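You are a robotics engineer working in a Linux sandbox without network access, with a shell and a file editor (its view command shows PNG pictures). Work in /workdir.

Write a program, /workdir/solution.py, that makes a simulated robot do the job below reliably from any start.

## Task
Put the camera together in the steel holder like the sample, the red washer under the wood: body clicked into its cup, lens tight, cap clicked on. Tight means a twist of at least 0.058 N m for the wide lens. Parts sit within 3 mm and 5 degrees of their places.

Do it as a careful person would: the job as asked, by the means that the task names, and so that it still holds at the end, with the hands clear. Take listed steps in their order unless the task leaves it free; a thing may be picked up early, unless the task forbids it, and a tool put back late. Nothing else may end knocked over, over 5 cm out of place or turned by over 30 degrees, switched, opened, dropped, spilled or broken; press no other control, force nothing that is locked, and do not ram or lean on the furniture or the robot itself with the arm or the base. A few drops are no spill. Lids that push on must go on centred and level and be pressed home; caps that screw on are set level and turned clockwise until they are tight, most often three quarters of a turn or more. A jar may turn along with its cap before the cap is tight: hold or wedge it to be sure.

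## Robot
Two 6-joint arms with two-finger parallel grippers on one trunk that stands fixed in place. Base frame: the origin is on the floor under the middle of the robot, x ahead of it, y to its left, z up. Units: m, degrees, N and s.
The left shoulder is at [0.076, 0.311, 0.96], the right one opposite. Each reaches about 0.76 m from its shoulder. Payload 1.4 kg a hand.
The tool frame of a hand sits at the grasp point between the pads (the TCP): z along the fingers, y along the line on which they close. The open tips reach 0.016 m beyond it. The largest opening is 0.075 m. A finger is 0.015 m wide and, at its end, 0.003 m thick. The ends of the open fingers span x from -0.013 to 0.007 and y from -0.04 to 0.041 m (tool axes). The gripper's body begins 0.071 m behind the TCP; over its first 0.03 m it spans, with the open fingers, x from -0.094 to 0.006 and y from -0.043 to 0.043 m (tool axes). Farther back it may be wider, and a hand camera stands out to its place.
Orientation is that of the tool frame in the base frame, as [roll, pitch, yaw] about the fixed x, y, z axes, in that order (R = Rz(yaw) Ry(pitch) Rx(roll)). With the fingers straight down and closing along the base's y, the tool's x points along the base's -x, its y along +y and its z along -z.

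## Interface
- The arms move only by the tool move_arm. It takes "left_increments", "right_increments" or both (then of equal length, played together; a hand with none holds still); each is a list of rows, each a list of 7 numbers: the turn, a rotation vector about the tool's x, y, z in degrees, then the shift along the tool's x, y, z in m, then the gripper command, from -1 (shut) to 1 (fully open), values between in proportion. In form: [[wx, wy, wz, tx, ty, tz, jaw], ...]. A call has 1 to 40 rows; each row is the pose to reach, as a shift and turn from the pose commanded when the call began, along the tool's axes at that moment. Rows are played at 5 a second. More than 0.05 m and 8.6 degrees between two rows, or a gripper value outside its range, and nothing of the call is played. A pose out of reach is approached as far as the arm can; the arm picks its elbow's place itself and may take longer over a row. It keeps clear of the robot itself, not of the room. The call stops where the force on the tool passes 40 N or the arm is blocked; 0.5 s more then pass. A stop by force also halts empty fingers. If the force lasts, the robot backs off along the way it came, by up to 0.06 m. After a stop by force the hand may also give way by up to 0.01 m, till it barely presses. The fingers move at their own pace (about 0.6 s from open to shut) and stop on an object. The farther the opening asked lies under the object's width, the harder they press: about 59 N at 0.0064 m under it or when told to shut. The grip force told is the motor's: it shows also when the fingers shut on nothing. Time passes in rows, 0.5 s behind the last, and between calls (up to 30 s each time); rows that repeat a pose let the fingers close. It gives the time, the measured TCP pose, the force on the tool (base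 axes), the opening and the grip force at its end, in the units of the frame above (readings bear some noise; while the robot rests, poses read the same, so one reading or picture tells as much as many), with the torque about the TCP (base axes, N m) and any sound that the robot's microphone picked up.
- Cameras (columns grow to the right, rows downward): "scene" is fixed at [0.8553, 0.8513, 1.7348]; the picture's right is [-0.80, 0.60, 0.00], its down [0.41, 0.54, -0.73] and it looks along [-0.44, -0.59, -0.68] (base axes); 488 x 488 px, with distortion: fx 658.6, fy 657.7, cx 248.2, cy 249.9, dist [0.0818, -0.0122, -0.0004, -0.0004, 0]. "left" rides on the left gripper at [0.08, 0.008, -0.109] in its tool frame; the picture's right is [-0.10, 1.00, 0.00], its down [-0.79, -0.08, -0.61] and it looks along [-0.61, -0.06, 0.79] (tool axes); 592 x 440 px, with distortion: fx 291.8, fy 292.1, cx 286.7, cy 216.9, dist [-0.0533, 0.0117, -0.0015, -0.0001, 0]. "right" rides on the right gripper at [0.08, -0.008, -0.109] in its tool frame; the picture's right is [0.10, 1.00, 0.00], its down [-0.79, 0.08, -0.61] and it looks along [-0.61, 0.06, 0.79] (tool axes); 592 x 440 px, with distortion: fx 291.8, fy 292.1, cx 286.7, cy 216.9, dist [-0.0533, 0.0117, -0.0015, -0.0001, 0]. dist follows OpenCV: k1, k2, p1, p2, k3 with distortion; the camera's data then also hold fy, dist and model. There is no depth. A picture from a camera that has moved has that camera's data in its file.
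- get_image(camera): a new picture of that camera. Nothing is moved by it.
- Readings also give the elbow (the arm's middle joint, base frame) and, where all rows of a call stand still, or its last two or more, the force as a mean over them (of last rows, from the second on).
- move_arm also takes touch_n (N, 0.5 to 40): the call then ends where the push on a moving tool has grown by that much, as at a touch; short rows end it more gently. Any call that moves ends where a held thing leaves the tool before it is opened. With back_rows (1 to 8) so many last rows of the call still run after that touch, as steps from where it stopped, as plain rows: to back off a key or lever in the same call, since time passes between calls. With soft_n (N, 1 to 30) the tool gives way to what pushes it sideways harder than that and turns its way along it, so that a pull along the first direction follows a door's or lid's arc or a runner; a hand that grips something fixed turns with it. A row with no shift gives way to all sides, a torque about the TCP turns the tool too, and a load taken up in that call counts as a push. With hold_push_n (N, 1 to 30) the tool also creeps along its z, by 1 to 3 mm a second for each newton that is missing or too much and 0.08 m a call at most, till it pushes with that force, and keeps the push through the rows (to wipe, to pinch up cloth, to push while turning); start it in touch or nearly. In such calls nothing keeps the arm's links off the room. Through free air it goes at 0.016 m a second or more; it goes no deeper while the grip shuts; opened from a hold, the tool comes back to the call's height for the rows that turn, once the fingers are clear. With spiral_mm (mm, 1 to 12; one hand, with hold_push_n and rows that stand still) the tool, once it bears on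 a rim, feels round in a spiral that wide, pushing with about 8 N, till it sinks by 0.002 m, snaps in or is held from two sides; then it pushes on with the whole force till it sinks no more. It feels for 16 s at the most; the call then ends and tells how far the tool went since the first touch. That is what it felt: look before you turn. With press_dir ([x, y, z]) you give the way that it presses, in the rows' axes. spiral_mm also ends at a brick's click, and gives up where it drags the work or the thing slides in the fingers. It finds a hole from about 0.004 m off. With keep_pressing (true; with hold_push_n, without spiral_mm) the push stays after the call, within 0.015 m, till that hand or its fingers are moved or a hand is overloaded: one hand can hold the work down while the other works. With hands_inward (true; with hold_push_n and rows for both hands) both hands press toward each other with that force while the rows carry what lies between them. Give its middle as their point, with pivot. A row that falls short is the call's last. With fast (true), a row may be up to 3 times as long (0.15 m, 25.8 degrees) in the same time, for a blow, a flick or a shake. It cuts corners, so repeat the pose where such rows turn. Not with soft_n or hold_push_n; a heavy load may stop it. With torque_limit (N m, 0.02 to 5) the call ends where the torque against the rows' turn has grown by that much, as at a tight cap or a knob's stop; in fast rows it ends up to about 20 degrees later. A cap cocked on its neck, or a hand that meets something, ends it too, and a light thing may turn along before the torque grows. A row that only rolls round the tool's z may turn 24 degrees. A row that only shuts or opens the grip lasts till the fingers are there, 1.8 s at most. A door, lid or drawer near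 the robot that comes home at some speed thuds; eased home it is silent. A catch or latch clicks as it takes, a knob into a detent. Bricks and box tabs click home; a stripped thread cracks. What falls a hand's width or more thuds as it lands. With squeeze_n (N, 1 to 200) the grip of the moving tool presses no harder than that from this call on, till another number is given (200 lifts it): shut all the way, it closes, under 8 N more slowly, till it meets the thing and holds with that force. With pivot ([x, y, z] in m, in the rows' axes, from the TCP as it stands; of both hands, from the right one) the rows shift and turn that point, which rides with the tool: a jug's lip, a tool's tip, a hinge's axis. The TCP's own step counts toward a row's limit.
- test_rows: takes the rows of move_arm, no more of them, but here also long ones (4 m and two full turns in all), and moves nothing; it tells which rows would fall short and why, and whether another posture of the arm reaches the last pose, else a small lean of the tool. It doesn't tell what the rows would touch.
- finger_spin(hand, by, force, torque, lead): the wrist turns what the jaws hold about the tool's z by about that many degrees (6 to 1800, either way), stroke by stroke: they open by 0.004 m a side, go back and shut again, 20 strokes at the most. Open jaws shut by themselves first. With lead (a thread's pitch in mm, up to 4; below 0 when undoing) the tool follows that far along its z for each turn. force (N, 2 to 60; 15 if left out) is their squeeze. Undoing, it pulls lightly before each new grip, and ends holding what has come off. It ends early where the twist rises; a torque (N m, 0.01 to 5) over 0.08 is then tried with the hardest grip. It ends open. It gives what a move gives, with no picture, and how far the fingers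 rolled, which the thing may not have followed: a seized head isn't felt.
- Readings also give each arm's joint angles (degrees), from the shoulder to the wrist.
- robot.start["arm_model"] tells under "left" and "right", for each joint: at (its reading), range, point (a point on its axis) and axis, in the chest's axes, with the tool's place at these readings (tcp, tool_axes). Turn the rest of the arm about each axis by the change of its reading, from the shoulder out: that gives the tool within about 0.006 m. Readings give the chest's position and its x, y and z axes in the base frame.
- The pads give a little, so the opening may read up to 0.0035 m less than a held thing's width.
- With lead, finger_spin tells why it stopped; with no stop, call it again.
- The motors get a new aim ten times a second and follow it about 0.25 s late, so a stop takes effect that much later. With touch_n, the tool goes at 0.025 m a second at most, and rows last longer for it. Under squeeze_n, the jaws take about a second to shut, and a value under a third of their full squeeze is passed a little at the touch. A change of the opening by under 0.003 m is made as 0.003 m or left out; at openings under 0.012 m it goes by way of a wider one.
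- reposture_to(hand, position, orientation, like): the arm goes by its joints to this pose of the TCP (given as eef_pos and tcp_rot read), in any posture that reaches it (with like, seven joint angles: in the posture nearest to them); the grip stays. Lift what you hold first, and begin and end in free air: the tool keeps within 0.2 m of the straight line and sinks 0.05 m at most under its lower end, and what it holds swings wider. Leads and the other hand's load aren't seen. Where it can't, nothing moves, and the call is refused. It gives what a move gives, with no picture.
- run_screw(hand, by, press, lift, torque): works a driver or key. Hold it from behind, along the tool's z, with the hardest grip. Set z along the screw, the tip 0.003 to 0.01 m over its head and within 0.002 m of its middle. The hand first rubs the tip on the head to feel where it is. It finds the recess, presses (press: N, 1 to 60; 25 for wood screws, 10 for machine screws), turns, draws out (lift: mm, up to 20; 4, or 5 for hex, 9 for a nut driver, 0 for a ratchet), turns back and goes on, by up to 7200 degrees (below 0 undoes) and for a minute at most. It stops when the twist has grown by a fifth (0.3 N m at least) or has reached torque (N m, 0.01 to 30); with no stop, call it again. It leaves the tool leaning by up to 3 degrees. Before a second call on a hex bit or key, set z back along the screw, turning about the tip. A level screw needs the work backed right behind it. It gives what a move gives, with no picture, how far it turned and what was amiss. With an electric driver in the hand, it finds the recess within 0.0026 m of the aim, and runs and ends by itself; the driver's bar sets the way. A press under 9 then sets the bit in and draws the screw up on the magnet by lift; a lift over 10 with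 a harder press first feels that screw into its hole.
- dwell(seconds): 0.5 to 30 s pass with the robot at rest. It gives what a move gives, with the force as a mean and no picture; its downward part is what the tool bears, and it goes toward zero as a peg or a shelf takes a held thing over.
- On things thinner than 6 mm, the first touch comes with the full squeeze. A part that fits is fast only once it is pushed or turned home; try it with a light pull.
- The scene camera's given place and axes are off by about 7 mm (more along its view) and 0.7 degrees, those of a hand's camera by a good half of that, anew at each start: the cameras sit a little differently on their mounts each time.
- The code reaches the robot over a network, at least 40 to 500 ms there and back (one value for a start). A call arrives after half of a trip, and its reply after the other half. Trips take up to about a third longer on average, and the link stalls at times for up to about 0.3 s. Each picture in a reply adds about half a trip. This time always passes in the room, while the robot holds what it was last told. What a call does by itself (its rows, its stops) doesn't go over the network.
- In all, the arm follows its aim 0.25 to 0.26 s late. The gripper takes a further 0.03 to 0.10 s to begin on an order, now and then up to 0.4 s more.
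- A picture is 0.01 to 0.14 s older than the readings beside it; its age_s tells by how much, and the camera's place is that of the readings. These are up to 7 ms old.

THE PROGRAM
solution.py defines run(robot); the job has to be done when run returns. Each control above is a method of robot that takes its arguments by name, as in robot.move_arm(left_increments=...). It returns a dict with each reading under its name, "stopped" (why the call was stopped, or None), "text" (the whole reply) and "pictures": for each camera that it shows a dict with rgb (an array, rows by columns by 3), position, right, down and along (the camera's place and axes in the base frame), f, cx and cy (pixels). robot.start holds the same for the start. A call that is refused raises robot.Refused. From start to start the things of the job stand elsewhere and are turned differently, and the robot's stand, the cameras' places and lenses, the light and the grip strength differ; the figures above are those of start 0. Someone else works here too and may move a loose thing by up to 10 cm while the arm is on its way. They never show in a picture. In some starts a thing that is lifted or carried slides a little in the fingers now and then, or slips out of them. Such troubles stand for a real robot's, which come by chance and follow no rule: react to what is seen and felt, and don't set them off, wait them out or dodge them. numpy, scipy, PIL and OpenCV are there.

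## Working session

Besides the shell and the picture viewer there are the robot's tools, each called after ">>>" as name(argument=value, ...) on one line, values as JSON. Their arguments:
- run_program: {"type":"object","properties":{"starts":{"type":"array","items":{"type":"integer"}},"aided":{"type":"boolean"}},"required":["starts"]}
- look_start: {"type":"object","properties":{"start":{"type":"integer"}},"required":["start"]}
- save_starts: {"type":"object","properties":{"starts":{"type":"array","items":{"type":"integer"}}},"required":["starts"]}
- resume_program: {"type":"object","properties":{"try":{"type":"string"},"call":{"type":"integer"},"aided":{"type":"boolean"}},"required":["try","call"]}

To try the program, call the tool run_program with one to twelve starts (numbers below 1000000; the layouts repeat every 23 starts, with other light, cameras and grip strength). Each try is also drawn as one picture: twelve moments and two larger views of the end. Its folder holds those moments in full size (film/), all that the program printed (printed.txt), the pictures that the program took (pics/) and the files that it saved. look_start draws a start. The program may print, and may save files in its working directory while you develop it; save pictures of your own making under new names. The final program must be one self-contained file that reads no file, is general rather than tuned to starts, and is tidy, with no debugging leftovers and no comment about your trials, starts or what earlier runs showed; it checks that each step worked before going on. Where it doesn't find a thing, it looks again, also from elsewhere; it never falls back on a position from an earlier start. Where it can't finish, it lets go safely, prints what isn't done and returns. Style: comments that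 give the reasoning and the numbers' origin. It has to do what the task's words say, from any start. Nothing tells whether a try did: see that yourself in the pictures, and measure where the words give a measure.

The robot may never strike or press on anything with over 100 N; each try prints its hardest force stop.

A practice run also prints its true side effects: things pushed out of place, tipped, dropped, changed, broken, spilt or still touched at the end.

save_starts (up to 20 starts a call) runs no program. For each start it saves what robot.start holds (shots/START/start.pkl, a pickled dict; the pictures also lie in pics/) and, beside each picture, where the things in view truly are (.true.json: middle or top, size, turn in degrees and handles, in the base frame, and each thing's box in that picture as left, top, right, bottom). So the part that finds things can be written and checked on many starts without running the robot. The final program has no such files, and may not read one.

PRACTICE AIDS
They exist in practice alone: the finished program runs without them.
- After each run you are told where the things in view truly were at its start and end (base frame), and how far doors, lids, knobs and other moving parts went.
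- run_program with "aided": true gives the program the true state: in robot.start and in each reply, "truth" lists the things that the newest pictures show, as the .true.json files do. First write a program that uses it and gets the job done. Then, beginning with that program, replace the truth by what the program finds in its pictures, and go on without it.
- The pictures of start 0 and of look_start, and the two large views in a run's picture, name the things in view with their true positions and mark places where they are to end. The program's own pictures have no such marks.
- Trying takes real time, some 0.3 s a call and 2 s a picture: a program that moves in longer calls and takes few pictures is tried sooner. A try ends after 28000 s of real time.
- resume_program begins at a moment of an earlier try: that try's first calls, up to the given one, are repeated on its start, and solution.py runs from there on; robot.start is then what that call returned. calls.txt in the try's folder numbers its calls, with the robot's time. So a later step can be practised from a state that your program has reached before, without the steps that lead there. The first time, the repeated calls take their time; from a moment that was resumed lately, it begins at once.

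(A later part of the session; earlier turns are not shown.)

View /tmp/sheet.png

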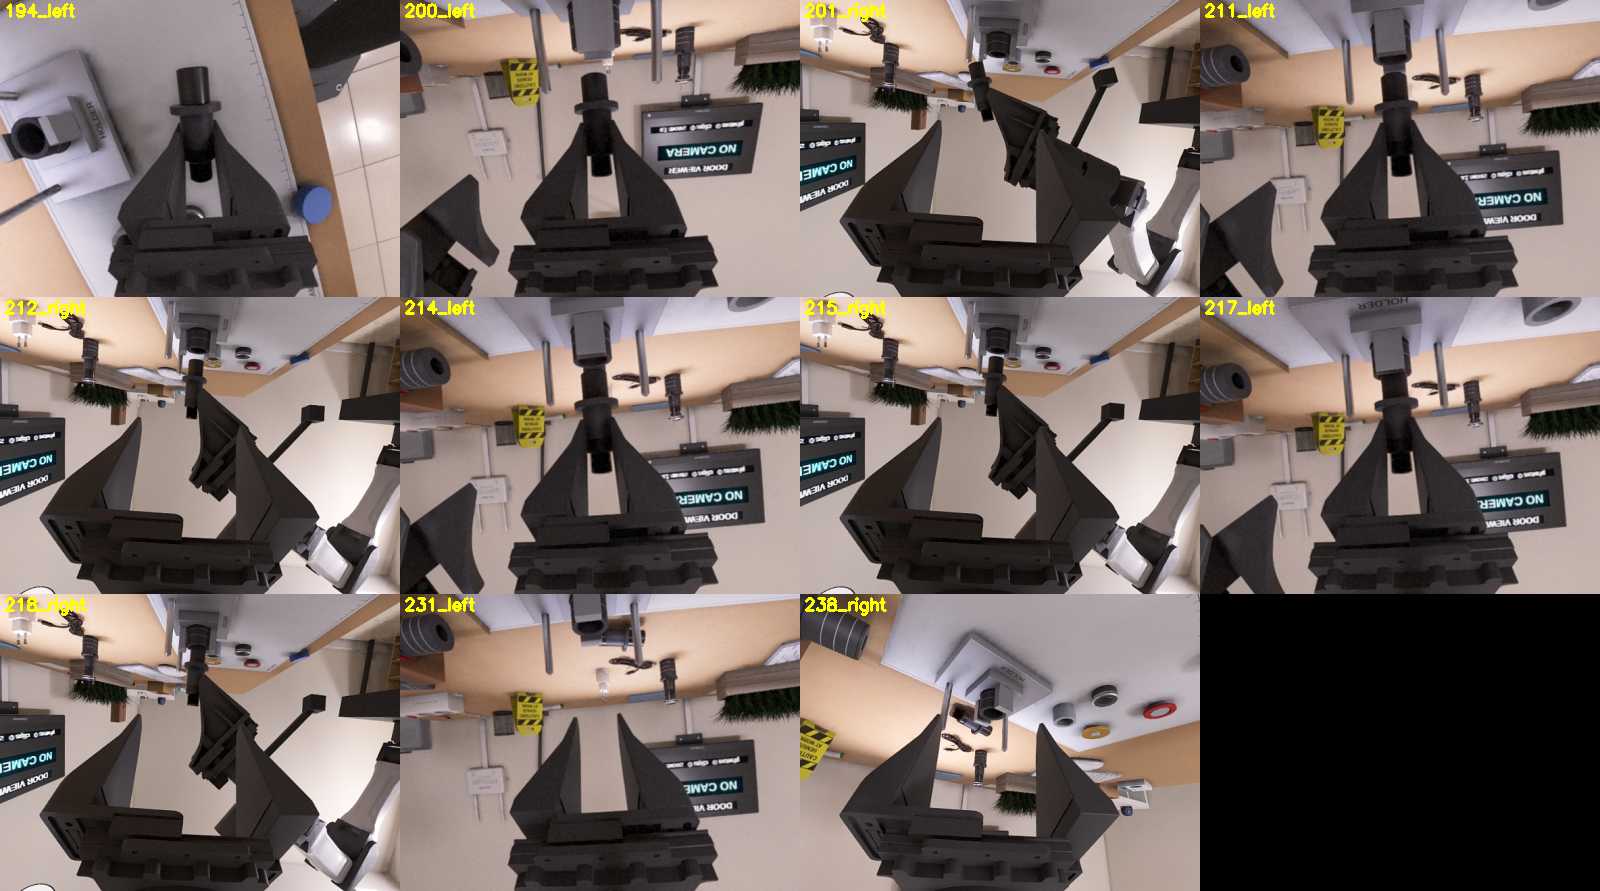

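View /workdir/runs/067_start267/film.png

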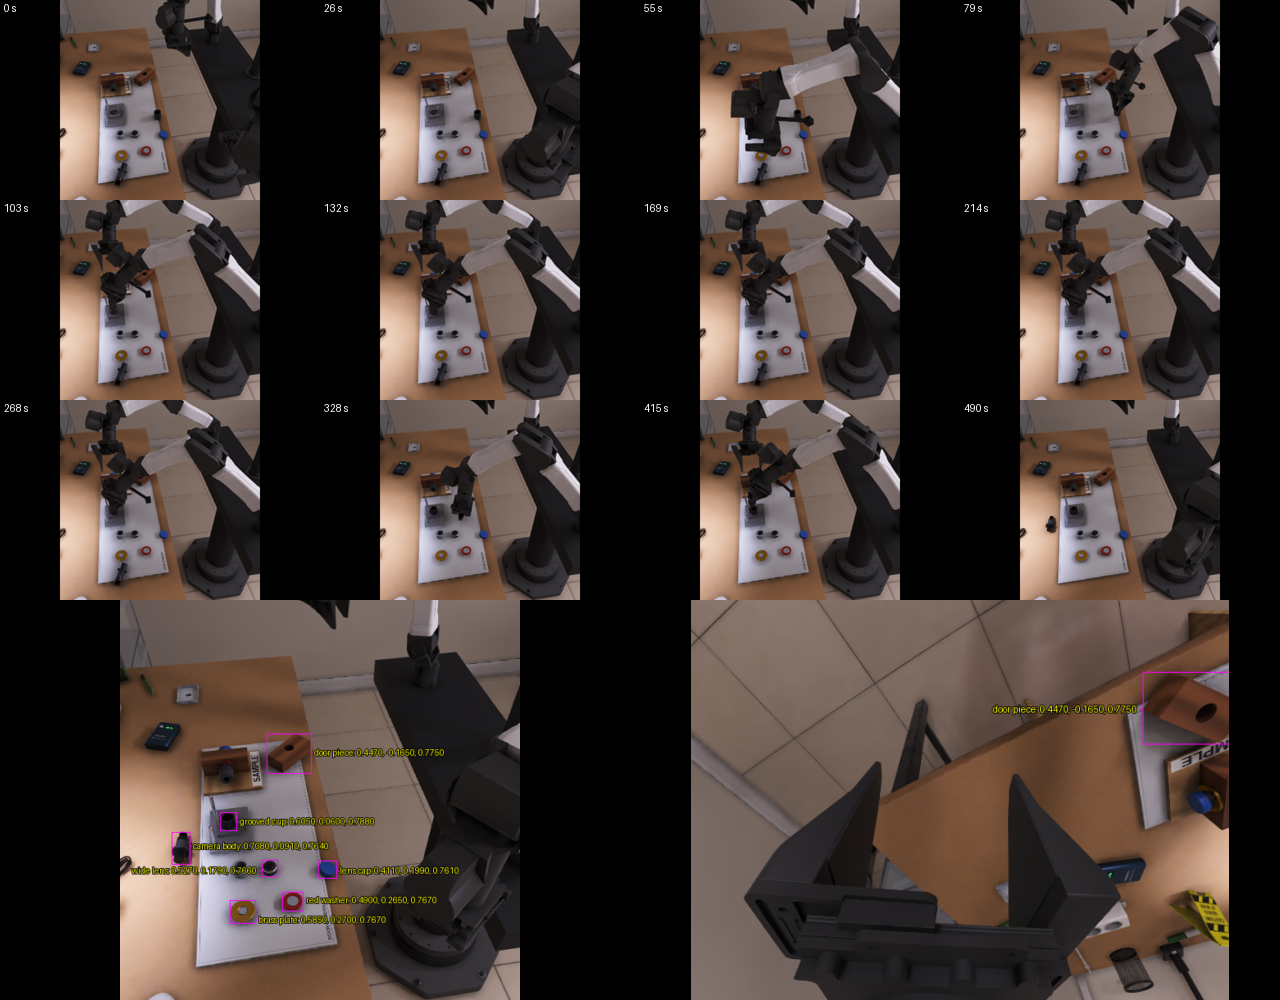

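```bash
cd /workdir; cat tools/snap.py; cat src/b_kit.py; sed -n 1,80p src/c_arm.py; ls tools shots | head -120
```

```text
# load a run's snapshots: S=Snaps('026_start3'); job,T,pic=S.at(call)
exec(open('/workdir/tools/core.py').read())
exec(open('/workdir/src/h_job.py').read()) if 'Job' not in globals() else None
import io,os
class _U(pickle.Unpickler):
    def persistent_load(s,k): return None if k=='spy' else globals()[k]
class Snaps:
    def __init__(s,run):
        s.d='/workdir/runs/'+run; s.S=pickle.load(open(s.d+'/snaps.pkl','rb'))
        f=sorted((x for x in os.listdir(s.d+'/pics') if x.endswith('.png')),key=lambda x:int(x.split('_')[0]))
        s.files=f[len(f)-len(s.S):]; s.calls=[x[0] for x in s.S]
    def at(s,n):
        i=s.calls.index(n); _,cam,data,b=s.S[i]
        assert cam in s.files[i],(cam,s.files[i])
        job,T,_,_=_U(io.BytesIO(b)).load()
        for a,v in (('fallen',None),('leads',{})): job.world.__dict__.setdefault(a,v)
        data=dict(data,rgb=cv2.imread(s.d+'/pics/'+s.files[i])[...,::-1])
        return job,T,cam,data
    def look(s,n):
        job,T,cam,data=s.at(n); w=job.world
        w.robot=SimpleNamespace(get_image=lambda camera:{'pictures':{camera:data}})
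        pic=job.hands[cam].look() if cam!='scene' else w.picture('scene')
        return job,T,pic
def rel(T,a,b='holder'):
    r=inverse(T[b])@T[a]
    return '%s %s t%.1f y%.0f'%(a,' '.join('%.1f'%v for v in r[:3,3]*1e3),angle_between(r[:3,2],UP),heading(r[:3,0]))
def est(job,a,b='holder'): return rel({a:job.world.pose(a),b:job.world.pose(b)},a,b)
def show(job,pic,names,fit=None,box=None,sc=2):
    w=job.world
    o=fit.outline if fit is not None and hasattr(fit,'outline') else w.outline(pic,names)
    im=draw(pic,o,fit.trust if fit is not None and hasattr(fit,'trust') else None,sc=sc)
    m=cv2.resize(pic.hidden,None,fx=sc,fy=sc,interpolation=cv2.INTER_NEAREST); im[cv2.morphologyEx(m,cv2.MORPH_GRADIENT,np.ones((2,2),np.uint8))>0]=(255,255,0)
    if box is None:
        c=o.pixels.mean(0); box=np.r_[c-[140,100],c+[140,100]]
    x0,y0,x1,y1=(np.array(box)*sc).astype(int); im=np.pad(im,((400,400),(400,400),(0,0)))[y0+400:y0+400+int(round((box[3]-box[1])*sc)),x0+400:x0+400+int(round((box[2]-box[0])*sc))]
    return np.ascontiguousarray(im[::-1,::-1])
def sheet(ims,cols,out='/workdir/view/a.png'):
    ims=list(ims)+[np.zeros_like(ims[0])]*(-len(ims)%cols)
    cv2.imwrite(out,np.vstack([np.hstack(ims[i:i+cols]) for i in range(0,len(ims),cols)]))


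# ---------------------------------------------------------------- the kit
# Sizes (mm) were measured by fitting these shapes to close pictures. A part's origin is the middle of its
# lower face as it sits in the finished camera; the board's and the holder's lie in the board's top face.

TABLE_HEIGHT = 0.750
BOARD_HEIGHT = 0.758

SHAPES = {
    "cup": [Solid("dark", 0.1, 35.65, r=15.4), Solid("black", 35.55, 35.75, r=10.9), Solid("black", 0, 0.2, r=6.5)],
    "body": [Solid("dark", 0, 23, r=9.9), Solid("dark", 23, 27.9, r=17.25, hy=15.4),
             Solid("dark", 27.9, 62.4, r=11), Solid("black", 62.4, 78, r=8.2)],
    "washer": [Solid("red", 0, 4, r=19, bore=11.7)],
    "wood": [Solid("wood", 0, 35, hx=25, hy=55, bore=12.2)],
    "plate": [Solid("brass", 0, 4, r=23, bore=9)],
    "lens": [Solid("dark", 0, 12.2, r=14.8), Solid("steel", 12.2, 14, r=14.6, traced=False),
             Solid("dark", 14, 14.2, r=13)],
    "cap": [Solid("blue", 0, 11.6, r=17.3)],
}
# The parts in the order of assembly, each with the height of its origin in the holder (from the sample).
SEATS = {"cup": 12, "body": 25, "washer": 53, "wood": 57, "plate": 92, "lens": 96, "cap": 105}
# What each part is centred by.
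BEARERS = {"cup": "holder", "body": "cup", "washer": "body", "wood": "body", "plate": "body", "lens": "body", "cap": "lens"}
# The two rings are kept on short posts on the board, 7 mm up.
POSTS = {"washer": (-55, 205), "plate": (40, 210)}
POST_HEIGHT = 7

CUP_RINGS = np.array([7, 15, 23])
# Points along each part's edges.
HULLS = {name: np.vstack([solid.edges(np.zeros(3), 10 * MM)[0] for solid in SHAPES[name]]) for name in SEATS}


def seat(name):
    """A part's pose in the holder. The flats of the body's flange face the two uprights."""
    return pose([0, 0, SEATS.get(name, 0) * MM], about_z(90 if name == "body" else 0))


def resting_poses(name):
    """The ways a part can lie still on a level face at the origin, each with a cost for being unsteady."""
    def all_round(height, tilt, along, cost):
        return [(pose([0, 0, height * MM], about_z(towards) @ tilt) @ pose([0, 0, -along * MM]), cost)
                for towards in range(0, 360, 15)]

    if name == "body":
        # It lies on a flat of its flange and on the end of its thread, 7 degrees from level.
        return all_round(15.4, spins(0, 97.4), 27.9, 0)
    if name == "wood":
        # Flat, on a long edge or on end.
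        return all_round(0, np.eye(3), 0, 0) + all_round(25, spins(1, 90), 17.5, 1) + all_round(55, spins(0, 90), 17.5, 2.5)
    return [(np.eye(4), 0)] + (all_round(15.4, spins(0, 90), 18, 2) if name == "cup" else [])


def sample_shape():
    """The finished camera, lying on its own base with its wood (middle 74.5 mm up the stack) on edge."""
    lying = pose(np.array([12.2, -6.5, 34.7]) * MM, turn([90 * DEG, 0, 0]) @ about_z(90)) @ pose([0, 0, -74.5 * MM])
    solids = [Solid("pale", 0, 9.4, hx=70, hy=70)]
    for name in SEATS:
        for solid in map(copy.copy, SHAPES[name]):
            solid.frame, solid.traced = lying @ seat(name) @ solid.frame, name == "wood"
            solids.append(solid)
    return solids


SHAPES["sample"] = sample_shape()
SHAPES["holder"] = ([Solid("steel", 0, 12, hx=42, hy=60), Solid("steel", 12, 24.3, hx=25, hy=25),
                     Solid("black", 24.2, 24.35, r=16)]
                    + [Solid("steel", 24.3, 52.7, hx=3.9, hy=9.9, at=(x, 0)) for x in (-20.15, 20.15)]
                    + [Solid("steel", 12, 72, r=3.55, at=(30, y)) for y in (-45, 45)])
SHAPES["board"] = [Solid("white", -8, 0, hx=125, hy=300), Solid("steel", 0, 24, r=16, bore=11.2, at=(40, 115)),
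                   Solid("steel", 0, 10.9, r=11, at=POSTS["washer"], traced=False),
                   Solid("steel", 0, 10.9, r=8.3, at=POSTS["plate"], traced=False)]
# Where the holder and the sample belong on the board; the pictures correct it.
FIXTURES = {"holder": (60, 0), "sample": (48, -190)}


# ---------------------------------------------------------------- the arms
# Joints here are: base turn, shoulder, elbow, wrist pitch, wrist swing, roll (degrees). Link sizes and ranges
# are those of robot.start["arm_model"]. The elbow's lower limit is raised to where the arm is straight.

SIDES = {"left": 1, "right": -1}
UPPER_ARM, FOREARM, WRIST_LINK = 0.264, np.array([0.245, 0, 0.06]), 0.074
TCP_FROM_WRIST = np.array([0.044, 0, 0.1663])
STRAIGHT_ELBOW = np.arctan2(FOREARM[2], FOREARM[0]) / DEG
JOINT_RANGE = np.array([(-110, 110), (-88, 118), (STRAIGHT_ELBOW, 175), (-88, 88), (-88, 88), (-118, 118)])
DOWN = np.diag([-1.0, 1, -1])
OPEN = 0.075


def spins(axis, degrees):
    """Rotation matrices about one coordinate axis, for any array of angles."""
    angle = np.asarray(degrees, float) * DEG
    out = np.zeros(angle.shape + (3, 3))
    i, j = (axis + 1) % 3, (axis + 2) % 3
    out[..., axis, axis] = 1
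    out[..., i, i] = out[..., j, j] = np.cos(angle)
    out[..., j, i], out[..., i, j] = np.sin(angle), -np.sin(angle)
    return out


def leaning(towards, lean):
    """Tool axes with the fingers lifted by lean from straight down towards a heading, closing level."""
    return spins(2, towards) @ spins(1, -np.asarray(lean)) @ DOWN


def chain(base, joints):
    """The tool's pose, and a point and the direction of each joint's axis, for any array of postures."""
    q1, q2, q3, q4, q5, q6 = np.moveaxis(np.asarray(joints, float), -1, 0)
    plane = spins(2, q1)
    shoulder = base + 0.02 * plane[..., 0]
    elbow = shoulder + UPPER_ARM * (plane @ spins(1, q2))[..., 2]
    wrist = elbow + plane @ spins(1, q2 + q3 - 90) @ FOREARM
    pitched = plane @ spins(1, q2 + q3 + q4 - 180)
    cross = wrist - WRIST_LINK * pitched[..., 2]
    axes = pitched @ spins(0, q5) @ spins(2, q6) @ DOWN
    points = np.stack([shoulder - 0.02 * plane[..., 0], shoulder, elbow, wrist, cross, cross], -2)
    lines = np.stack([plane[..., 2]] + 3 * [plane[..., 1]] + [pitched[..., 0], -axes[..., 2]], -2)
    return pose(cross + axes @ TCP_FROM_WRIST, axes), points, lines


def joint_rates(base, joints):
    """The tool's twist (6 rows) for one degree of each joint (6 columns)."""
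    tool, points, lines = chain(base, joints)
    return np.vstack([np.cross(lines, tool[:3, 3] - points).T, lines.T]) * DEG


def solve_joints(base, tools):
    """The elbow-up posture for any array of tool poses; a pose out of reach gives a straight elbow."""
    cross = tools[..., :3, 3] - tools[..., :3, :3] @ TCP_FROM_WRIST - base
    q1 = np.arctan2(cross[..., 1], cross[..., 0]) / DEG
    wrist = spins(2, -q1) @ tools[..., :3, :3] @ DOWN
    pitch = np.arctan2(wrist[..., 0, 2], wrist[..., 2, 2])
    out = np.hypot(cross[..., 0], cross[..., 1]) - 0.02 + WRIST_LINK * np.sin(pitch)
    up = cross[..., 2] + WRIST_LINK * np.cos(pitch)
    fore = np.linalg.norm(FOREARM)
    bend = np.arccos(np.clip((out ** 2 + up ** 2 - UPPER_ARM ** 2 - fore ** 2) / (2 * UPPER_ARM * fore), -1, 1))
    q2 = (np.arctan2(out, up) - np.arctan2(fore * np.sin(bend), UPPER_ARM + fore * np.cos(bend))) / DEG
    q3 = bend / DEG + STRAIGHT_ELBOW
    return np.stack([q1, q2, q3, pitch / DEG + 180 - q2 - q3, -np.arcsin(np.clip(wrist[..., 1, 2], -1, 1)) / DEG,
                     np.arctan2(wrist[..., 1, 0], wrist[..., 1, 1]) / DEG], -1)


def leeway(joints):
    """Degrees to the nearest joint limit. Near straight, the elbow's degrees buy little reach and count less."""
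    room = np.minimum(joints - JOINT_RANGE[:, 0], JOINT_RANGE[:, 1] - joints)
    room[..., 2] = 0.7 * (room[..., 2] - 14)
    return room.min(-1)


def strides(tools):
    """Shift (m) and turn (degrees) from each pose of a row of poses to the next."""
    turns = Rotation.from_matrix(tools[1:, :3, :3] @ tools[:-1, :3, :3].transpose(0, 2, 1)).magnitude() / DEG
    return np.linalg.norm(np.diff(tools[:, :3, 3], axis=0), axis=1), turns

shots:
0
1
10
11
12
13
14
15
16
17
18
19
2
20
21
22
3
4
5
6
7
8
9

tools:
a_geom_old.py
an1.py
an2.py
an3.py
an4.py
an5.py
ba0.py
band.py
build.sh
captest.py
ck.py
core.py
ctl.py
deaf.py
dev.py
ed.py
f.sh
fing.py
fing2.py
fit1.py
fit2.py
full.py
geo.py
harness.py
jumps.py
kin.py
lg.py
mid.py
mont.py
old_turn.txt
par.json
plantest.py
probe.py
pull2.py
pull3.py
pulltest.py
reach.py
reach2.py
rubtest.py
sheet.py
sm.sh
snap.py
surv.py
t1.py
t2.py
t3.py
t4.py
t5.py
t6.py
t7.py
t8.py
t9.py
tl.py
turntest.py
turntest2.py
v.py
woodtest.py
xlib.py
```

```bash
cd /workdir; cat src/g_hand.py; sed -n 1,300p src/e_find.py
```

```text
# ---------------------------------------------------------------- moving a hand among the things

class Hand:
    """An arm that moves by true poses, looks with its camera and knows what it holds."""

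    # Metres a row (five rows a second): through free air, near things, and where parts meet.
    BRISK, SLOW, CREEP = 30 * MM, 10 * MM, 3 * MM
    # Scatter of a small correction, by joint (degrees).
    SCATTER = np.array([0.1, 0.12, 0.12, 0.15, 0.18, 0.12])

    def __init__(self, world, side):
        self.world, self.side, self.arm = world, side, world.arms[side]
        self.rest = np.array([35.0 * SIDES[side], 5, 98, 77, 0, 0])
        self.held, self.held_width, self.parked = None, 0, False

    def pose(self):
        return self.world.pose(self.side)

    def move(self, way, pace, free=True, **options):
        """Follows postures. When the base joint reverses, its motor has to cross the play first."""
        way = np.array(way, float).reshape(-1, 6)
        swing = way[-1, 0] - self.arm.joints[0]
        if abs(swing) > 0.04:
            way[:, 0] += self.world.state[self.side][13] * (np.sign(swing) * self.arm.PLAY - self.arm.lag)
        self.parked = False
        stopped = self.arm.follow(way, pace, **options)
        if stopped:
            raise Lost(stopped)
        if free:
            self.arm.learn_band()

    def line(self, goal, pace, **options):
        start = self.pose()
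        twist = twist_between(start, goal)
        tools = np.array([twisted(start, share * twist) for share in np.linspace(0, 1, 9)[1:]])
        self.move(self.world.postures(self.side, tools), pace, **options)

    def shift(self, by, pace, **options):
        self.line(shifted(self.pose(), by), pace, **options)

    def travel(self, goal):
        """Goes to a posture on the lowest arc that keeps 15 mm from everything, less only near its two ends.
        Lifting by the shoulder alone is always in reach, and a part that slips out doesn't fall far. Where every
        arc is too close, as under the wood's overhang, the hand also leaves or comes 5 cm along its fingers."""
        world, arm, share = self.world, self.arm, np.linspace(0, 1, 50)
        if arm.adrift:
            arm.jump(arm.joints + arm.band.mean(0))
        scene, best = obstacles(world, [self.held]) + arm_boxes(world, arm.other.side), None

        def drawn_back(joints):
            tool = chain(arm.base, joints)[0]
            way = solve_joints(arm.base, shifted(tool, -np.outer(np.linspace(0, 0.05, 8), tool[:3, 2])))
            return [joints[None]] + [way] * bool(leeway(way[-1]) > 0)

        for out, back, lift in itertools.product(drawn_back(arm.joints), drawn_back(goal), (0, 2, 4, 6, 9, 12, 16, 21, 27)):
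            across = np.clip((share - 0.1) / 0.8, 0, 1) if lift else share
            way = out[-1] + np.outer(across, back[-1] - out[-1])
            way[:, 1] -= lift * np.sin(np.clip(np.minimum(share, 1 - share) / 0.25, 0, 1) * np.pi / 2)
            way = np.vstack([out[:-1], way, back[-2::-1]])
            tools = np.array([world.tool(self.side, joints) for joints in way])
            # Empty fingers change their opening on the way.
            gap = np.min([hand_gaps(scene, tools, width) for width in {arm.width, arm.width if self.held else arm.opening}], 0)
            if self.held:
                hull = carry(world.state[self.held], HULLS[self.held])
                gap = np.minimum(gap, gaps(scene, hull @ tools[:, :3, :3].transpose(0, 2, 1) + tools[:, None, :3, 3], 0).min(1))
            from_ends = [gap[end] + 0.25 * np.linalg.norm(tools[:, :3, 3] - tools[end, :3, 3], axis=1) for end in (0, -1)]
            lack = (np.minimum(np.minimum(*from_ends), 15 * MM) - gap).max()
            if best is None or lack < best[0] - 0.5 * MM:
                best = lack, way
                trace("candidate", len(out), len(back), lift, lack / MM, gap[0] / MM, gap[-1] / MM, gap.min() / MM)
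            if lack < 1 * MM:
                break
        trace("travel")
        self.move(best[1][1:], self.BRISK)

    def go(self, tool):
        self.travel(self.world.postures(self.side, tool))

    def park(self):
        if not self.parked:
            self.travel(self.rest)
            self.parked = True

    def arc(self, point):
        """How a point that rides with the tool moves for one degree of the shoulder."""
        return about_point(joint_rates(self.arm.base, self.arm.joints), point - self.arm.read[:3, 3])[:3, 1]

    def dip(self, point, depth):
        """Lowers a point by the shoulder alone: one joint's scatter lies along its arc and so can't spoil the aim."""
        self.move(self.arm.joints - np.eye(6)[1] * depth / self.arc(point)[2], self.CREEP, free=False)

    def rub(self, by, radius):
        """Shifts the hand by way of a spiral, out to a radius and back: a part that rests on a rim sinks where it fits.
        While it rests there, the soft arm gives way outward by half of what it is kept from sinking, and is led against that."""
        angles = np.linspace(0, 4 * np.pi, 33)
        give = joint_rates(self.arm.base, self.arm.joints)[:3] @ self.arm.bend(UP)
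        spiral = radius * np.c_[np.cos(angles), np.sin(angles), 0 * angles] + by[2] * (give / give[2] - UP)
        spiral *= np.minimum(np.minimum(angles, angles[::-1]) / np.pi, 1)[:, None]
        way = self.world.postures(self.side, shifted(self.pose(), by + spiral))
        way[:, 0] += np.sign(np.gradient(way[:, 0])) * self.arm.PLAY - self.arm.lag
        self.move(way, self.CREEP / 2, free=False)

    def settle(self, goal, point, tolerance, tries=6, along=UP):
        """Corrects the pose until a point that rides with the tool is within tolerance of where goal puts it.
        The distance along the way it is to go next, and angles (1 degree as 0.25 mm), count less, and not at all
        within the arm's own scatter. Every joint that stirs adds scatter, so few are used."""
        weights = np.diag(np.r_[1, 1, 0.25, np.full(3, 0.25 * MM / DEG)])
        weights[:2, 2] = -along[:2] / along[2]
        allowed = 0.25 * MM * np.array([0, 0, 1.3, 0.7, 0.7, 0.7])
        for _ in range(tries):
            lever = point - goal[:3, 3]
            error = weights @ about_point(twist_between(self.pose(), goal)[:, None], lever)[:, 0]
            if np.linalg.norm(np.maximum(np.abs(error) - allowed, 0)) < tolerance:
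                return
            rates = weights @ about_point(joint_rates(self.arm.base, self.arm.joints), lever)
            scatter = (self.SCATTER * np.linalg.norm(rates, axis=0)) ** 2
            choices = []
            for used in list(itertools.product((0, 1), repeat=6))[1:]:
                step = np.linalg.solve((rates * used).T @ (rates * used) + (0.1 * MM) ** 2 * np.eye(6), (rates * used).T @ error)
                choices.append((np.sum((error - rates @ step) ** 2) + 0.3 * scatter @ used, step))
            self.move(self.arm.joints + min(choices, key=lambda c: c[0])[1], self.CREEP)

    def fingers(self, opening, **options):
        self.arm.set_fingers(min(opening, OPEN), **options)

    def holds(self):
        """Whether the fingers still press on the part they took."""
        return self.held is not None and abs(self.arm.width - self.held_width) < 4 * MM and self.arm.squeeze > 2

    def backed(self, tool):
        """A pose drawn back by 40 mm, or by more until shut fingers would be 8 mm from everything."""
        tools = shifted(tool, np.outer([0.04, 0.055, 0.07, 0.085, 0.1], way_back(tool)))
        in_reach = leeway(self.world.postures(self.side, tools)) > -3
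        return tools[np.argmax(np.where(in_reach, hand_gaps(obstacles(self.world), tools, 0, 8 * MM), -np.inf))]

    def draw_back(self):
        self.line(self.backed(self.pose()), self.SLOW, free=False)

    def look(self):
        """A picture, with the camera's pose corrected by the things whose places are well known."""
        world = self.world
        picture = world.picture(self.side)
        if not self.held and self.arm.width > 0.036:
            world.fit(picture, [self.side], 0.45)
        take_bearings(world, picture)
        world.hide_grippers(picture)
        return picture


# ---------------------------------------------------------------- finding things

def find_board(world, picture):
    """Looks for the white board on the brown table, anywhere in front of the robot. True if it is found."""
    cell, corner = 4 * MM, np.array([0.1, -0.75])
    x, y = np.meshgrid(corner[0] + cell * np.arange(225), corner[1] + cell * np.arange(375), indexing="ij")
    local = carry(inverse(world.pose(picture.camera)), np.c_[x.ravel(), y.ravel(), np.full(x.size, BOARD_HEIGHT)])
    colour = picture.sample(picture.project(local).reshape(*x.shape, 2))
    # Red less blue, over brightness: about 0 on the board and 0.6 on the table.
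    brown = np.clip(colour[..., 1] / (colour[..., 0] + 20) / 0.2 - 1.2, -1, 1) * picture.shows(local).reshape(x.shape)
    u, v = np.meshgrid(*2 * [cell * np.arange(-88, 89)], indexing="ij")
    seeds = []
    for yaw in range(-21, 22, 3):
        inside = np.abs(np.stack([u, v], -1) @ about_z(yaw)[:2, :2]) - SHAPES["board"][0].high[:2]
        rim = np.sign(inside.max(-1)) * (np.abs(inside.max(-1)) < 16 * MM)
        match = cv2.matchTemplate(brown.astype(np.float32), rim.astype(np.float32), cv2.TM_CCORR)
        at = corner + cell * (np.array(np.unravel_index(match.argmax(), match.shape)) + 88)
        seeds.append((match.max(), pose([*at, BOARD_HEIGHT], about_z(yaw))))
    world.put("board", None, max(seeds, key=lambda seed: seed[0])[1], spread_of([20, 20, 1], [0.1, 0.1, 2.5]))
    for name, (x, y) in FIXTURES.items():
        world.put(name, "board", pose([x * MM, y * MM, 0]), spread_of([2, 2, 0.1], [0.05, 0.05, 1]), local=True)
    if world.fit(picture, ["board", *FIXTURES], 0.35):
        return True
    for name in ("board", *FIXTURES):
        world.forget(name)
    return False


def take_bearings(world, picture):
    """Corrects the camera's pose by the board and what stands on it. Half of the holder's outline or more lies on
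    edges as a rule; with under a third someone may have moved it, and it is looked for within 0.1 m."""
    stack = ["holder", *world.built()]
    fit = best_fit(world.trials(picture, ["board", "sample", *stack]))
    support = fit.trust[np.isin(fit.owner, stack)] if fit.score else []
    if len(support) > 100 and support.mean() < 0.33:
        world.fit(picture, ["board", "sample"])
        state, cov, fits = world.state, world.cov, []
        for x, y in itertools.product(np.linspace(-0.1, 0.1, 9), repeat=2):
            world.state, world.cov = dict(state), cov.copy()
            world.put("holder", "board", shifted(state["holder"], [x, y, 0]), spread_of([13, 13, 0.1], [0.05, 0.05, 12]), local=True)
            fits += world.trials(picture, stack, 1)
        world.state, world.cov = state, cov
        if best_fit(fits).score > 0.45:
            world.adopt(best_fit(fits))
    elif fit.score > 0.3:
        world.adopt(fit)


# The paints' colours against the board's white, as logarithms of brightness, red over blue and green over both:
# mean and scatter of pixels sampled from hand and scene pictures under several lights.
TINTS = {"dark": [(-1.5, 0, -0.03), (0.38, 0.2, 0.1)], "white": [(-0.25, -0.02, 0), (0.33, 0.12, 0.05)],
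         "table": [(-0.55, 0.64, 0.04), (0.3, 0.14, 0.045)], "wood": [(-1.1, 0.78, -0.045), (0.33, 0.15, 0.045)],
         "blue": [(-0.85, -1.15, -0.08), (0.5, 0.33, 0.12)], "red": [(-1.1, 1.4, -0.6), (0.5, 0.35, 0.2)],
         "brass": [(-0.45, 1.2, 0.32), (0.6, 0.3, 0.13)]}
# Paints of known things that could pass for a part's paint, in the shade at least.
LOOKALIKES = {"dark": ("dark", "black", "steel"), "wood": ("wood", "pale"), "brass": ("brass", "pale"),
              "blue": ("blue",), "red": ("red",)}

# How far a first match may be off (mm, degrees), for a part that lies level and for one tipped over an edge.
LYING, TIPPED = spread_of([4, 4, 0.5], [1, 1, 10]), spread_of([4, 4, 2], [6, 6, 10])
# The ways a part may be tipped: not at all, or by up to 32 degrees to any side.
TILTS = np.array([np.eye(3)] + [turn(about_z(axis)[:, 0] * angle * DEG) for angle in range(2, 33, 2) for axis in range(0, 360, 15)])
# From beyond this (m) the smaller parts are under 20 px wide, too few to tell how they lie.
SIGHT = 0.45


def paint_shares(world, picture):
    """For each paint, how likely each pixel is to show it."""
    if picture.shares is None:
        camera, scene = world.pose(picture.camera), world.scene()
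        points = carry(world.pose("board"), [(x, y, 0) for x in np.arange(-0.11, 0.12, 0.01) for y in np.arange(-0.28, 0.29, 0.01)])
        points = points[picture.shows(carry(inverse(camera), points))]
        bare = [scene[i][1].paint == "white" for i in cast(scene, camera[:3, 3], unit(points - camera[:3, 3]))[1]]
        if sum(bare) > 40 or picture.camera not in world.whites:
            u, v = np.round(picture.project(carry(inverse(camera), points[bare]))).astype(int).T
            colours = picture.rgb[v, u] if sum(bare) > 40 else picture.rgb.reshape(-1, 3)
            world.whites[picture.camera] = np.median(colours[colours.sum(1) >= np.median(colours.sum(1))], axis=0)
        smooth = cv2.GaussianBlur(picture.rgb.astype(np.float32), (0, 0), 0.9)
        tint = (np.log((smooth + 8) / (world.whites[picture.camera] + 8)) @ OPPONENT.T).astype(np.float32)
        # Black holes count as dark, and glare as white.
        tint[..., 0] = np.clip(tint[..., 0], -1.6, 0)
        odds = {paint: np.exp(-0.5 * (((tint - np.float32(mean)) / np.float32(scatter)) ** 2).sum(2)) / float(np.prod(scatter))
                for paint, (mean, scatter) in TINTS.items()}
        total = sum(odds.values()) + 0.02
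        picture.shares = {paint: value / total for paint, value in odds.items()}
    return picture.shares


def likeness(world, picture, name):
    """How well the colours bear out a part's pose: the share of its paint where it should show, less the share
    close around it. Also gives how much of the part is in sight, and how much of its surroundings."""
    camera, paint = world.pose(picture.camera), SHAPES[name][0].paint
    local = carry(inverse(camera) @ world.pose(name), HULLS[name])
    if not picture.shows(local).any() or local[:, 2].min() < 0.02:
        return 0, 0, 0
    low, high = picture.project(local).min(0), picture.project(local).max(0)
    step = max(np.sqrt(np.prod(high - low)) / 36, 1)
    pixels = np.stack(np.meshgrid(*[np.arange(a - 5 * step, b + 5 * step, step) for a, b in zip(low, high)]), -1)
    local, shape, scene = picture.rays(pixels.reshape(-1, 2)), pixels.shape[:2], world.scene()
    rays, shown = local @ camera[:3, :3].T, picture.shows(local).reshape(shape)
    whole = (cast([entry for entry in scene if entry[0] == name], camera[:3, 3], rays)[1] >= 0).reshape(shape)
    first = cast(scene, camera[:3, 3], rays)[1].reshape(shape)
    seen = shown & (np.array([entry[0] for entry in scene] + [""])[first] == name)
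    paints = np.array([entry[1].paint for entry in scene] + ["table"])[first]
    near, far = (cv2.dilate(whole.astype(np.uint8), np.ones((size, size), np.uint8)) > 0 for size in (3, 9))
    inside, around = seen & (paints != "steel"), shown & far & ~near & ~np.isin(paints, LOOKALIKES[paint])
    shares = paint_shares(world, picture)
    own = picture.sample(pixels, shares[paint])
    # Wood where the board should be gives away the wood's own hole, which looks much like the lens.
    odd = np.maximum(own, picture.sample(pixels, shares["wood"]) * (paints == "white"))
    fit = own[inside].sum() / (inside.sum() + 3) - odd[around].sum() / (around.sum() + 3)
    return fit, seen.sum() / (whole.sum() + 1), shown[far & ~near].sum() / ((far & ~near).sum() + 1)


def judged(world, picture, name, tries=2):
    """A part's fit to a picture, not yet adopted, with the sum of what edges and colours say for it as its worth:
    1.2 to 1.7 for a part in plain view, and under 0.9 for most false matches."""
    fits, before = world.trials(picture, [name], tries), world.state
    for fit in fits:
        world.state = fit.state
        colour, fit.in_sight, fit.framed = likeness(world, picture, name)
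        fit.worth = fit.score + colour
    world.state = before
    return max(fits, key=lambda fit: fit.worth, default=SimpleNamespace(worth=0, score=0, in_sight=0, framed=0))


def best_of(world, picture, name, parent, starts, whole):
    """Tries a part at some poses on a parent, each with its spread and a bonus, and gives the best match.
    With whole, a part that is cut off by the picture's edge or the gripper counts less: it could be any length."""
    best = SimpleNamespace(worth=0)
    for where, spread, bonus in starts:
        world.put(name, parent, where, spread, local=True)
        fit = judged(world, picture, name)
        worth = fit.worth + bonus - whole * (2 * max(0.9 - fit.framed, 0) + max(0.7 - fit.in_sight, 0))
        if fit.score and worth > best.worth:
            best = SimpleNamespace(worth=worth, where=fit.state[name], spread=spread)
        world.forget(name)
    return best


def surface(scene, points, side):
    """Heights of the topmost (side 1) or lowest (side -1) face on the plumb lines through some points."""
    eye = points.mean(0) + side * 10 * UP
    rays = unit(points - eye)
    return eye[2] + rays[:, 2] * cast(scene, eye, rays)[0]


def settled(name, guess, eye, scene):
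    """How a part that seems to lie level on the board at guess may truly rest on the scene (all in the board's
    frame): at some height on the line of sight, tilted so that its middle is lowest. Near the bound between two
    ways, 6 mm aside, both are given."""
    hull = carry(guess, HULLS[name])
    middle, foot = hull.mean(0), hull.mean(0) * [1, 1, 0]
    x, y = np.meshgrid(*(np.arange(low, high, 2.5 * MM) for low, high in zip(hull.min(0)[:2], hull.max(0)[:2])))
    points = np.c_[x.ravel(), y.ravel(), np.zeros(x.size)]
    points[:, 2] = surface([(name, solid, guess @ solid.frame) for solid in SHAPES[name]], points, -1)
    points = points[np.isfinite(points[:, 2])] - foot
    rises, ways = points @ TILTS[:, 2].T, []
    for aside, height in itertools.product([(0, 0, 0), (1, 0, 0), (-1, 0, 0), (0, 1, 0), (0, -1, 0)], np.arange(-8, 44, 4) * MM):
        place = foot + (eye - middle) * height / (eye - middle)[2] + 6 * MM * np.array(aside)
        floor = np.maximum(surface(scene, (points + place) * [1, 1, 0], 1), TABLE_HEIGHT - BOARD_HEIGHT)
        heights = (floor[:, None] - rises).max(0)
        best = np.argmin(heights + middle[2] * TILTS[:, 2, 2] + 0.3 * MM * TILTS[:, 2, :2].any(1))
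        # At the steepest tilt it would slide off whatever it leans on.
        if abs(heights[best] - height) < 2.1 * MM and TILTS[best, 2, 2] > np.cos(31 * DEG):
            way = pose([*place[:2], heights[best]], TILTS[best]) @ shifted(guess, -foot)
            if all(angle_between(way[2, :3], other[2, :3]) > 9 or abs(way[2, 3] - other[2, 3]) > 5 * MM for other in ways):
                ways.append(way)
    return ways


def guesses(world, picture, name):
    """Poses on the board (best first) at which a part's silhouette covers a patch of its paint."""
    paint, board = SHAPES[name][0].paint, world.pose("board")
    view = inverse(world.pose(picture.camera)) @ board
    eye = inverse(view)[:3, 3]

    def silhouette(canvas, point_sets, corner=0):
        for points in point_sets:
            if (carry(view, points)[:, 2] > 0.02).all():
                pixels = picture.project(carry(view, points)) - corner
                cv2.fillConvexPoly(canvas, cv2.convexHull(np.round(8 * pixels).astype(np.int32)), 1, shift=3)
        return canvas

    def spot(pixel, height):
        ray = picture.rays(pixel)[0] @ view[:3, :3]
        return eye + ray * (height - eye[2]) / min(ray[2], -0.05)

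    known = [carry(inverse(board) @ frame, solid.hull) for _, solid, frame in world.scene([name]) if solid.paint in LOOKALIKES[paint]]
    blind = cv2.dilate(silhouette(picture.hidden.copy(), known), np.ones((5, 5), np.uint8)) > 0
    evidence = np.where(blind, 0, 2 * paint_shares(world, picture)[paint] - 1).astype(np.float32)
    patches = cv2.morphologyEx((evidence > 0).astype(np.uint8), cv2.MORPH_OPEN, np.ones((3, 3), np.uint8))
    _, _, boxes, middles = cv2.connectedComponentsWithStats(patches)
    found, reach = [], np.linalg.norm(np.ptp(HULLS[name], axis=0))
    for (x, y, width, height, area), middle in zip(boxes[1:], middles[1:]):
        place = spot(middle, 10 * MM)
        scale = picture.focal[0] / np.linalg.norm(place - eye)
        # Parts lie on the board or, when moved or let fall, up to some 12 cm beside it.
        if (np.abs(place[:2]) > [0.25, 0.43]).any() or area < 0.04 * (reach * scale) ** 2 or np.linalg.norm(place - eye) > SIGHT:
            continue
        size = int(reach * scale * 0.8) + 6
        window = np.pad(evidence, size)[y:y + height + 2 * size + 1, x:x + width + 2 * size + 1]
        for rest, cost in resting_poses(name):
            centre = carry(rest, HULLS[name]).mean(0)
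            where = shifted(rest, spot(middle, centre[2]) - centre)
            inside = silhouette(np.zeros((2 * size + 1,) * 2, np.uint8),
                                [carry(where @ solid.frame, solid.hull) for solid in SHAPES[name]], middle - size)
            around = cv2.dilate(inside, np.ones((2 * int(3 * MM * scale) + 3,) * 2, np.uint8)) - inside
            match = cv2.matchTemplate(window, np.float32(inside / (inside.sum() + 1) - around / (around.sum() + 1)), cv2.TM_CCORR)
            best = np.array(np.unravel_index(match.argmax(), match.shape))[::-1] + [x, y]
            found.append((match.max() / 2 - 0.02 * cost, shifted(rest, spot(best, centre[2]) - centre)))
    return [where for match, where in sorted(found, key=lambda f: -f[0]) if match > 0.25]


def best_match(world, picture, name):
    back, starts, tried = inverse(world.pose("board")), [], []
    eye = (back @ world.pose(picture.camera))[:3, 3]
    # Only a part that has fallen can lie on other things than the board and the table.
    under = [(owner, solid, back @ frame) for owner, solid, frame in world.scene([name]) if name == world.fallen or solid.paint == "white"]
    for guess in guesses(world, picture, name):
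        hull = carry(guess, HULLS[name])
        if len(tried) < 4 and all(np.linalg.norm(hull[:, None] - other, axis=2).min(1).max() > 9 * MM for other in tried):
            tried.append(hull)
            for where in settled(name, guess, eye, under):
                level = where[2, :3] @ guess[2, :3] > 0.9999
                starts.append((where, LYING if level else TIPPED, 0.05 * level))
            # One view can't tell a ring on its post from one lying just behind it, which the post rules out.
            if name in POSTS and np.linalg.norm(guess[:2, 3] - np.array(POSTS[name]) * MM) < 25 * MM:
                starts.append((pose(np.array([*POSTS[name], POST_HEIGHT]) * MM), spread_of([1.5, 1.5, 0.5], [1, 1, 1]), 0.3))
    return best_of(world, picture, name, "board", starts, whole=True)


def search(world, picture, names, least):
    """Looks for loose parts in a picture and adds those found to the world. The dark parts resemble each other,
    so the best match is always taken first, and its pixels are then spoken for."""
    missing, best = list(names), {}
    while missing:
        best.update({name: best_match(world, picture, name) for name in missing if name not in best})
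        name = max(missing, key=lambda n: best[n].worth)
        if best[name].worth < least:
            world.leads.update({name: carry(world.pose("board"), best[name].where[:3, 3]) for name in missing if best[name].worth > 0.7})
            return
        world.put(name, "board", best[name].where, best[name].spread, local=True)
        if world.fit(picture, [name]) and name == "cup":
            orient_cup(world, picture)
        missing.remove(name)
        best = {other: match for other, match in best.items()
                if name != "wood" and SHAPES[other][0].paint != SHAPES[name][0].paint}


def refresh(world, picture, name):
    """Corrects a loose part by a picture and gives the match's worth. The part may have been moved, and from afar
    a standing cup can pass for a lying one, so a middling fit has to hold its own against a fresh search."""
    world.doubt(name, spread_of([1.2, 1.2, 0.2], [0.6, 0.6, 1.5]))
    fit, state, cov = judged(world, picture, name), dict(world.state), world.cov.copy()
    if fit.worth < 1.35:
        least = max(fit.worth + 0.2, 1.15)
        world.forget(name)
        search(world, picture, [name], least)
        if name in world.state:
            return least
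        world.state, world.cov = state, cov
    if fit.worth > 0.75:
        world.adopt(fit)
        if name == "cup":
            orient_cup(world, picture)
    return fit.worth


def review(world, picture, names, least=1.15):
    """Corrects the loose parts that are in plain view, and looks anew for those that aren't where they were."""
    for name in [name for name in names if name in world.state]:
        near = np.linalg.norm((world.pose(name) - world.pose(picture.camera))[:3, 3]) < SIGHT
        if near and likeness(world, picture, name)[1] > 0.7 and refresh(world, picture, name) < 0.7:
            world.lose(name)
    search(world, picture, [name for name in names if name not in world.state], least)


def orient_cup(world, picture):
    """The cup's outline is the same both ways round, but its three white rings lie nearer to its closed end.
    Each ring that shows adds up to 0.1 in favour of one way."""
    view = inverse(world.pose(picture.camera)) @ world.pose("cup")
    angles = (heading(inverse(view)[:3, 3]) + np.arange(-50, 51, 5)) * DEG
    heights, radius, length = np.arange(0, 35.6, 0.25), SHAPES["cup"][0].r, SHAPES["cup"][0].high[2] / MM
    points = carry(view, [(radius * np.cos(a), radius * np.sin(a), z * MM) for z in heights for a in angles])
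    bright = np.log(picture.sample(picture.project(points).reshape(len(heights), -1, 2))[..., 0] + 8)
    ridge = bright - np.maximum(np.roll(bright, 7, 0), np.roll(bright, -7, 0))
    shown = picture.shows(points).reshape(ridge.shape)
    ridge = np.clip((ridge * shown).sum(1) / (shown.sum(1) + 1), 0, 0.1)
    same, other = (max(np.interp(rings + shift, heights, ridge).sum() for shift in np.arange(-1.5, 1.6, 0.25))
                   for rings in (CUP_RINGS, length - CUP_RINGS))
    if other > same + 0.1:
        world.state["cup"] = world.state["cup"] @ pose([0, 0, length * MM], about_y(180))
```

>>> save_starts(starts=[267])

```text
shots/267: start.pkl, pics/000_scene.true.json, pics/000_right.true.json, pics/000_left.true.json
```

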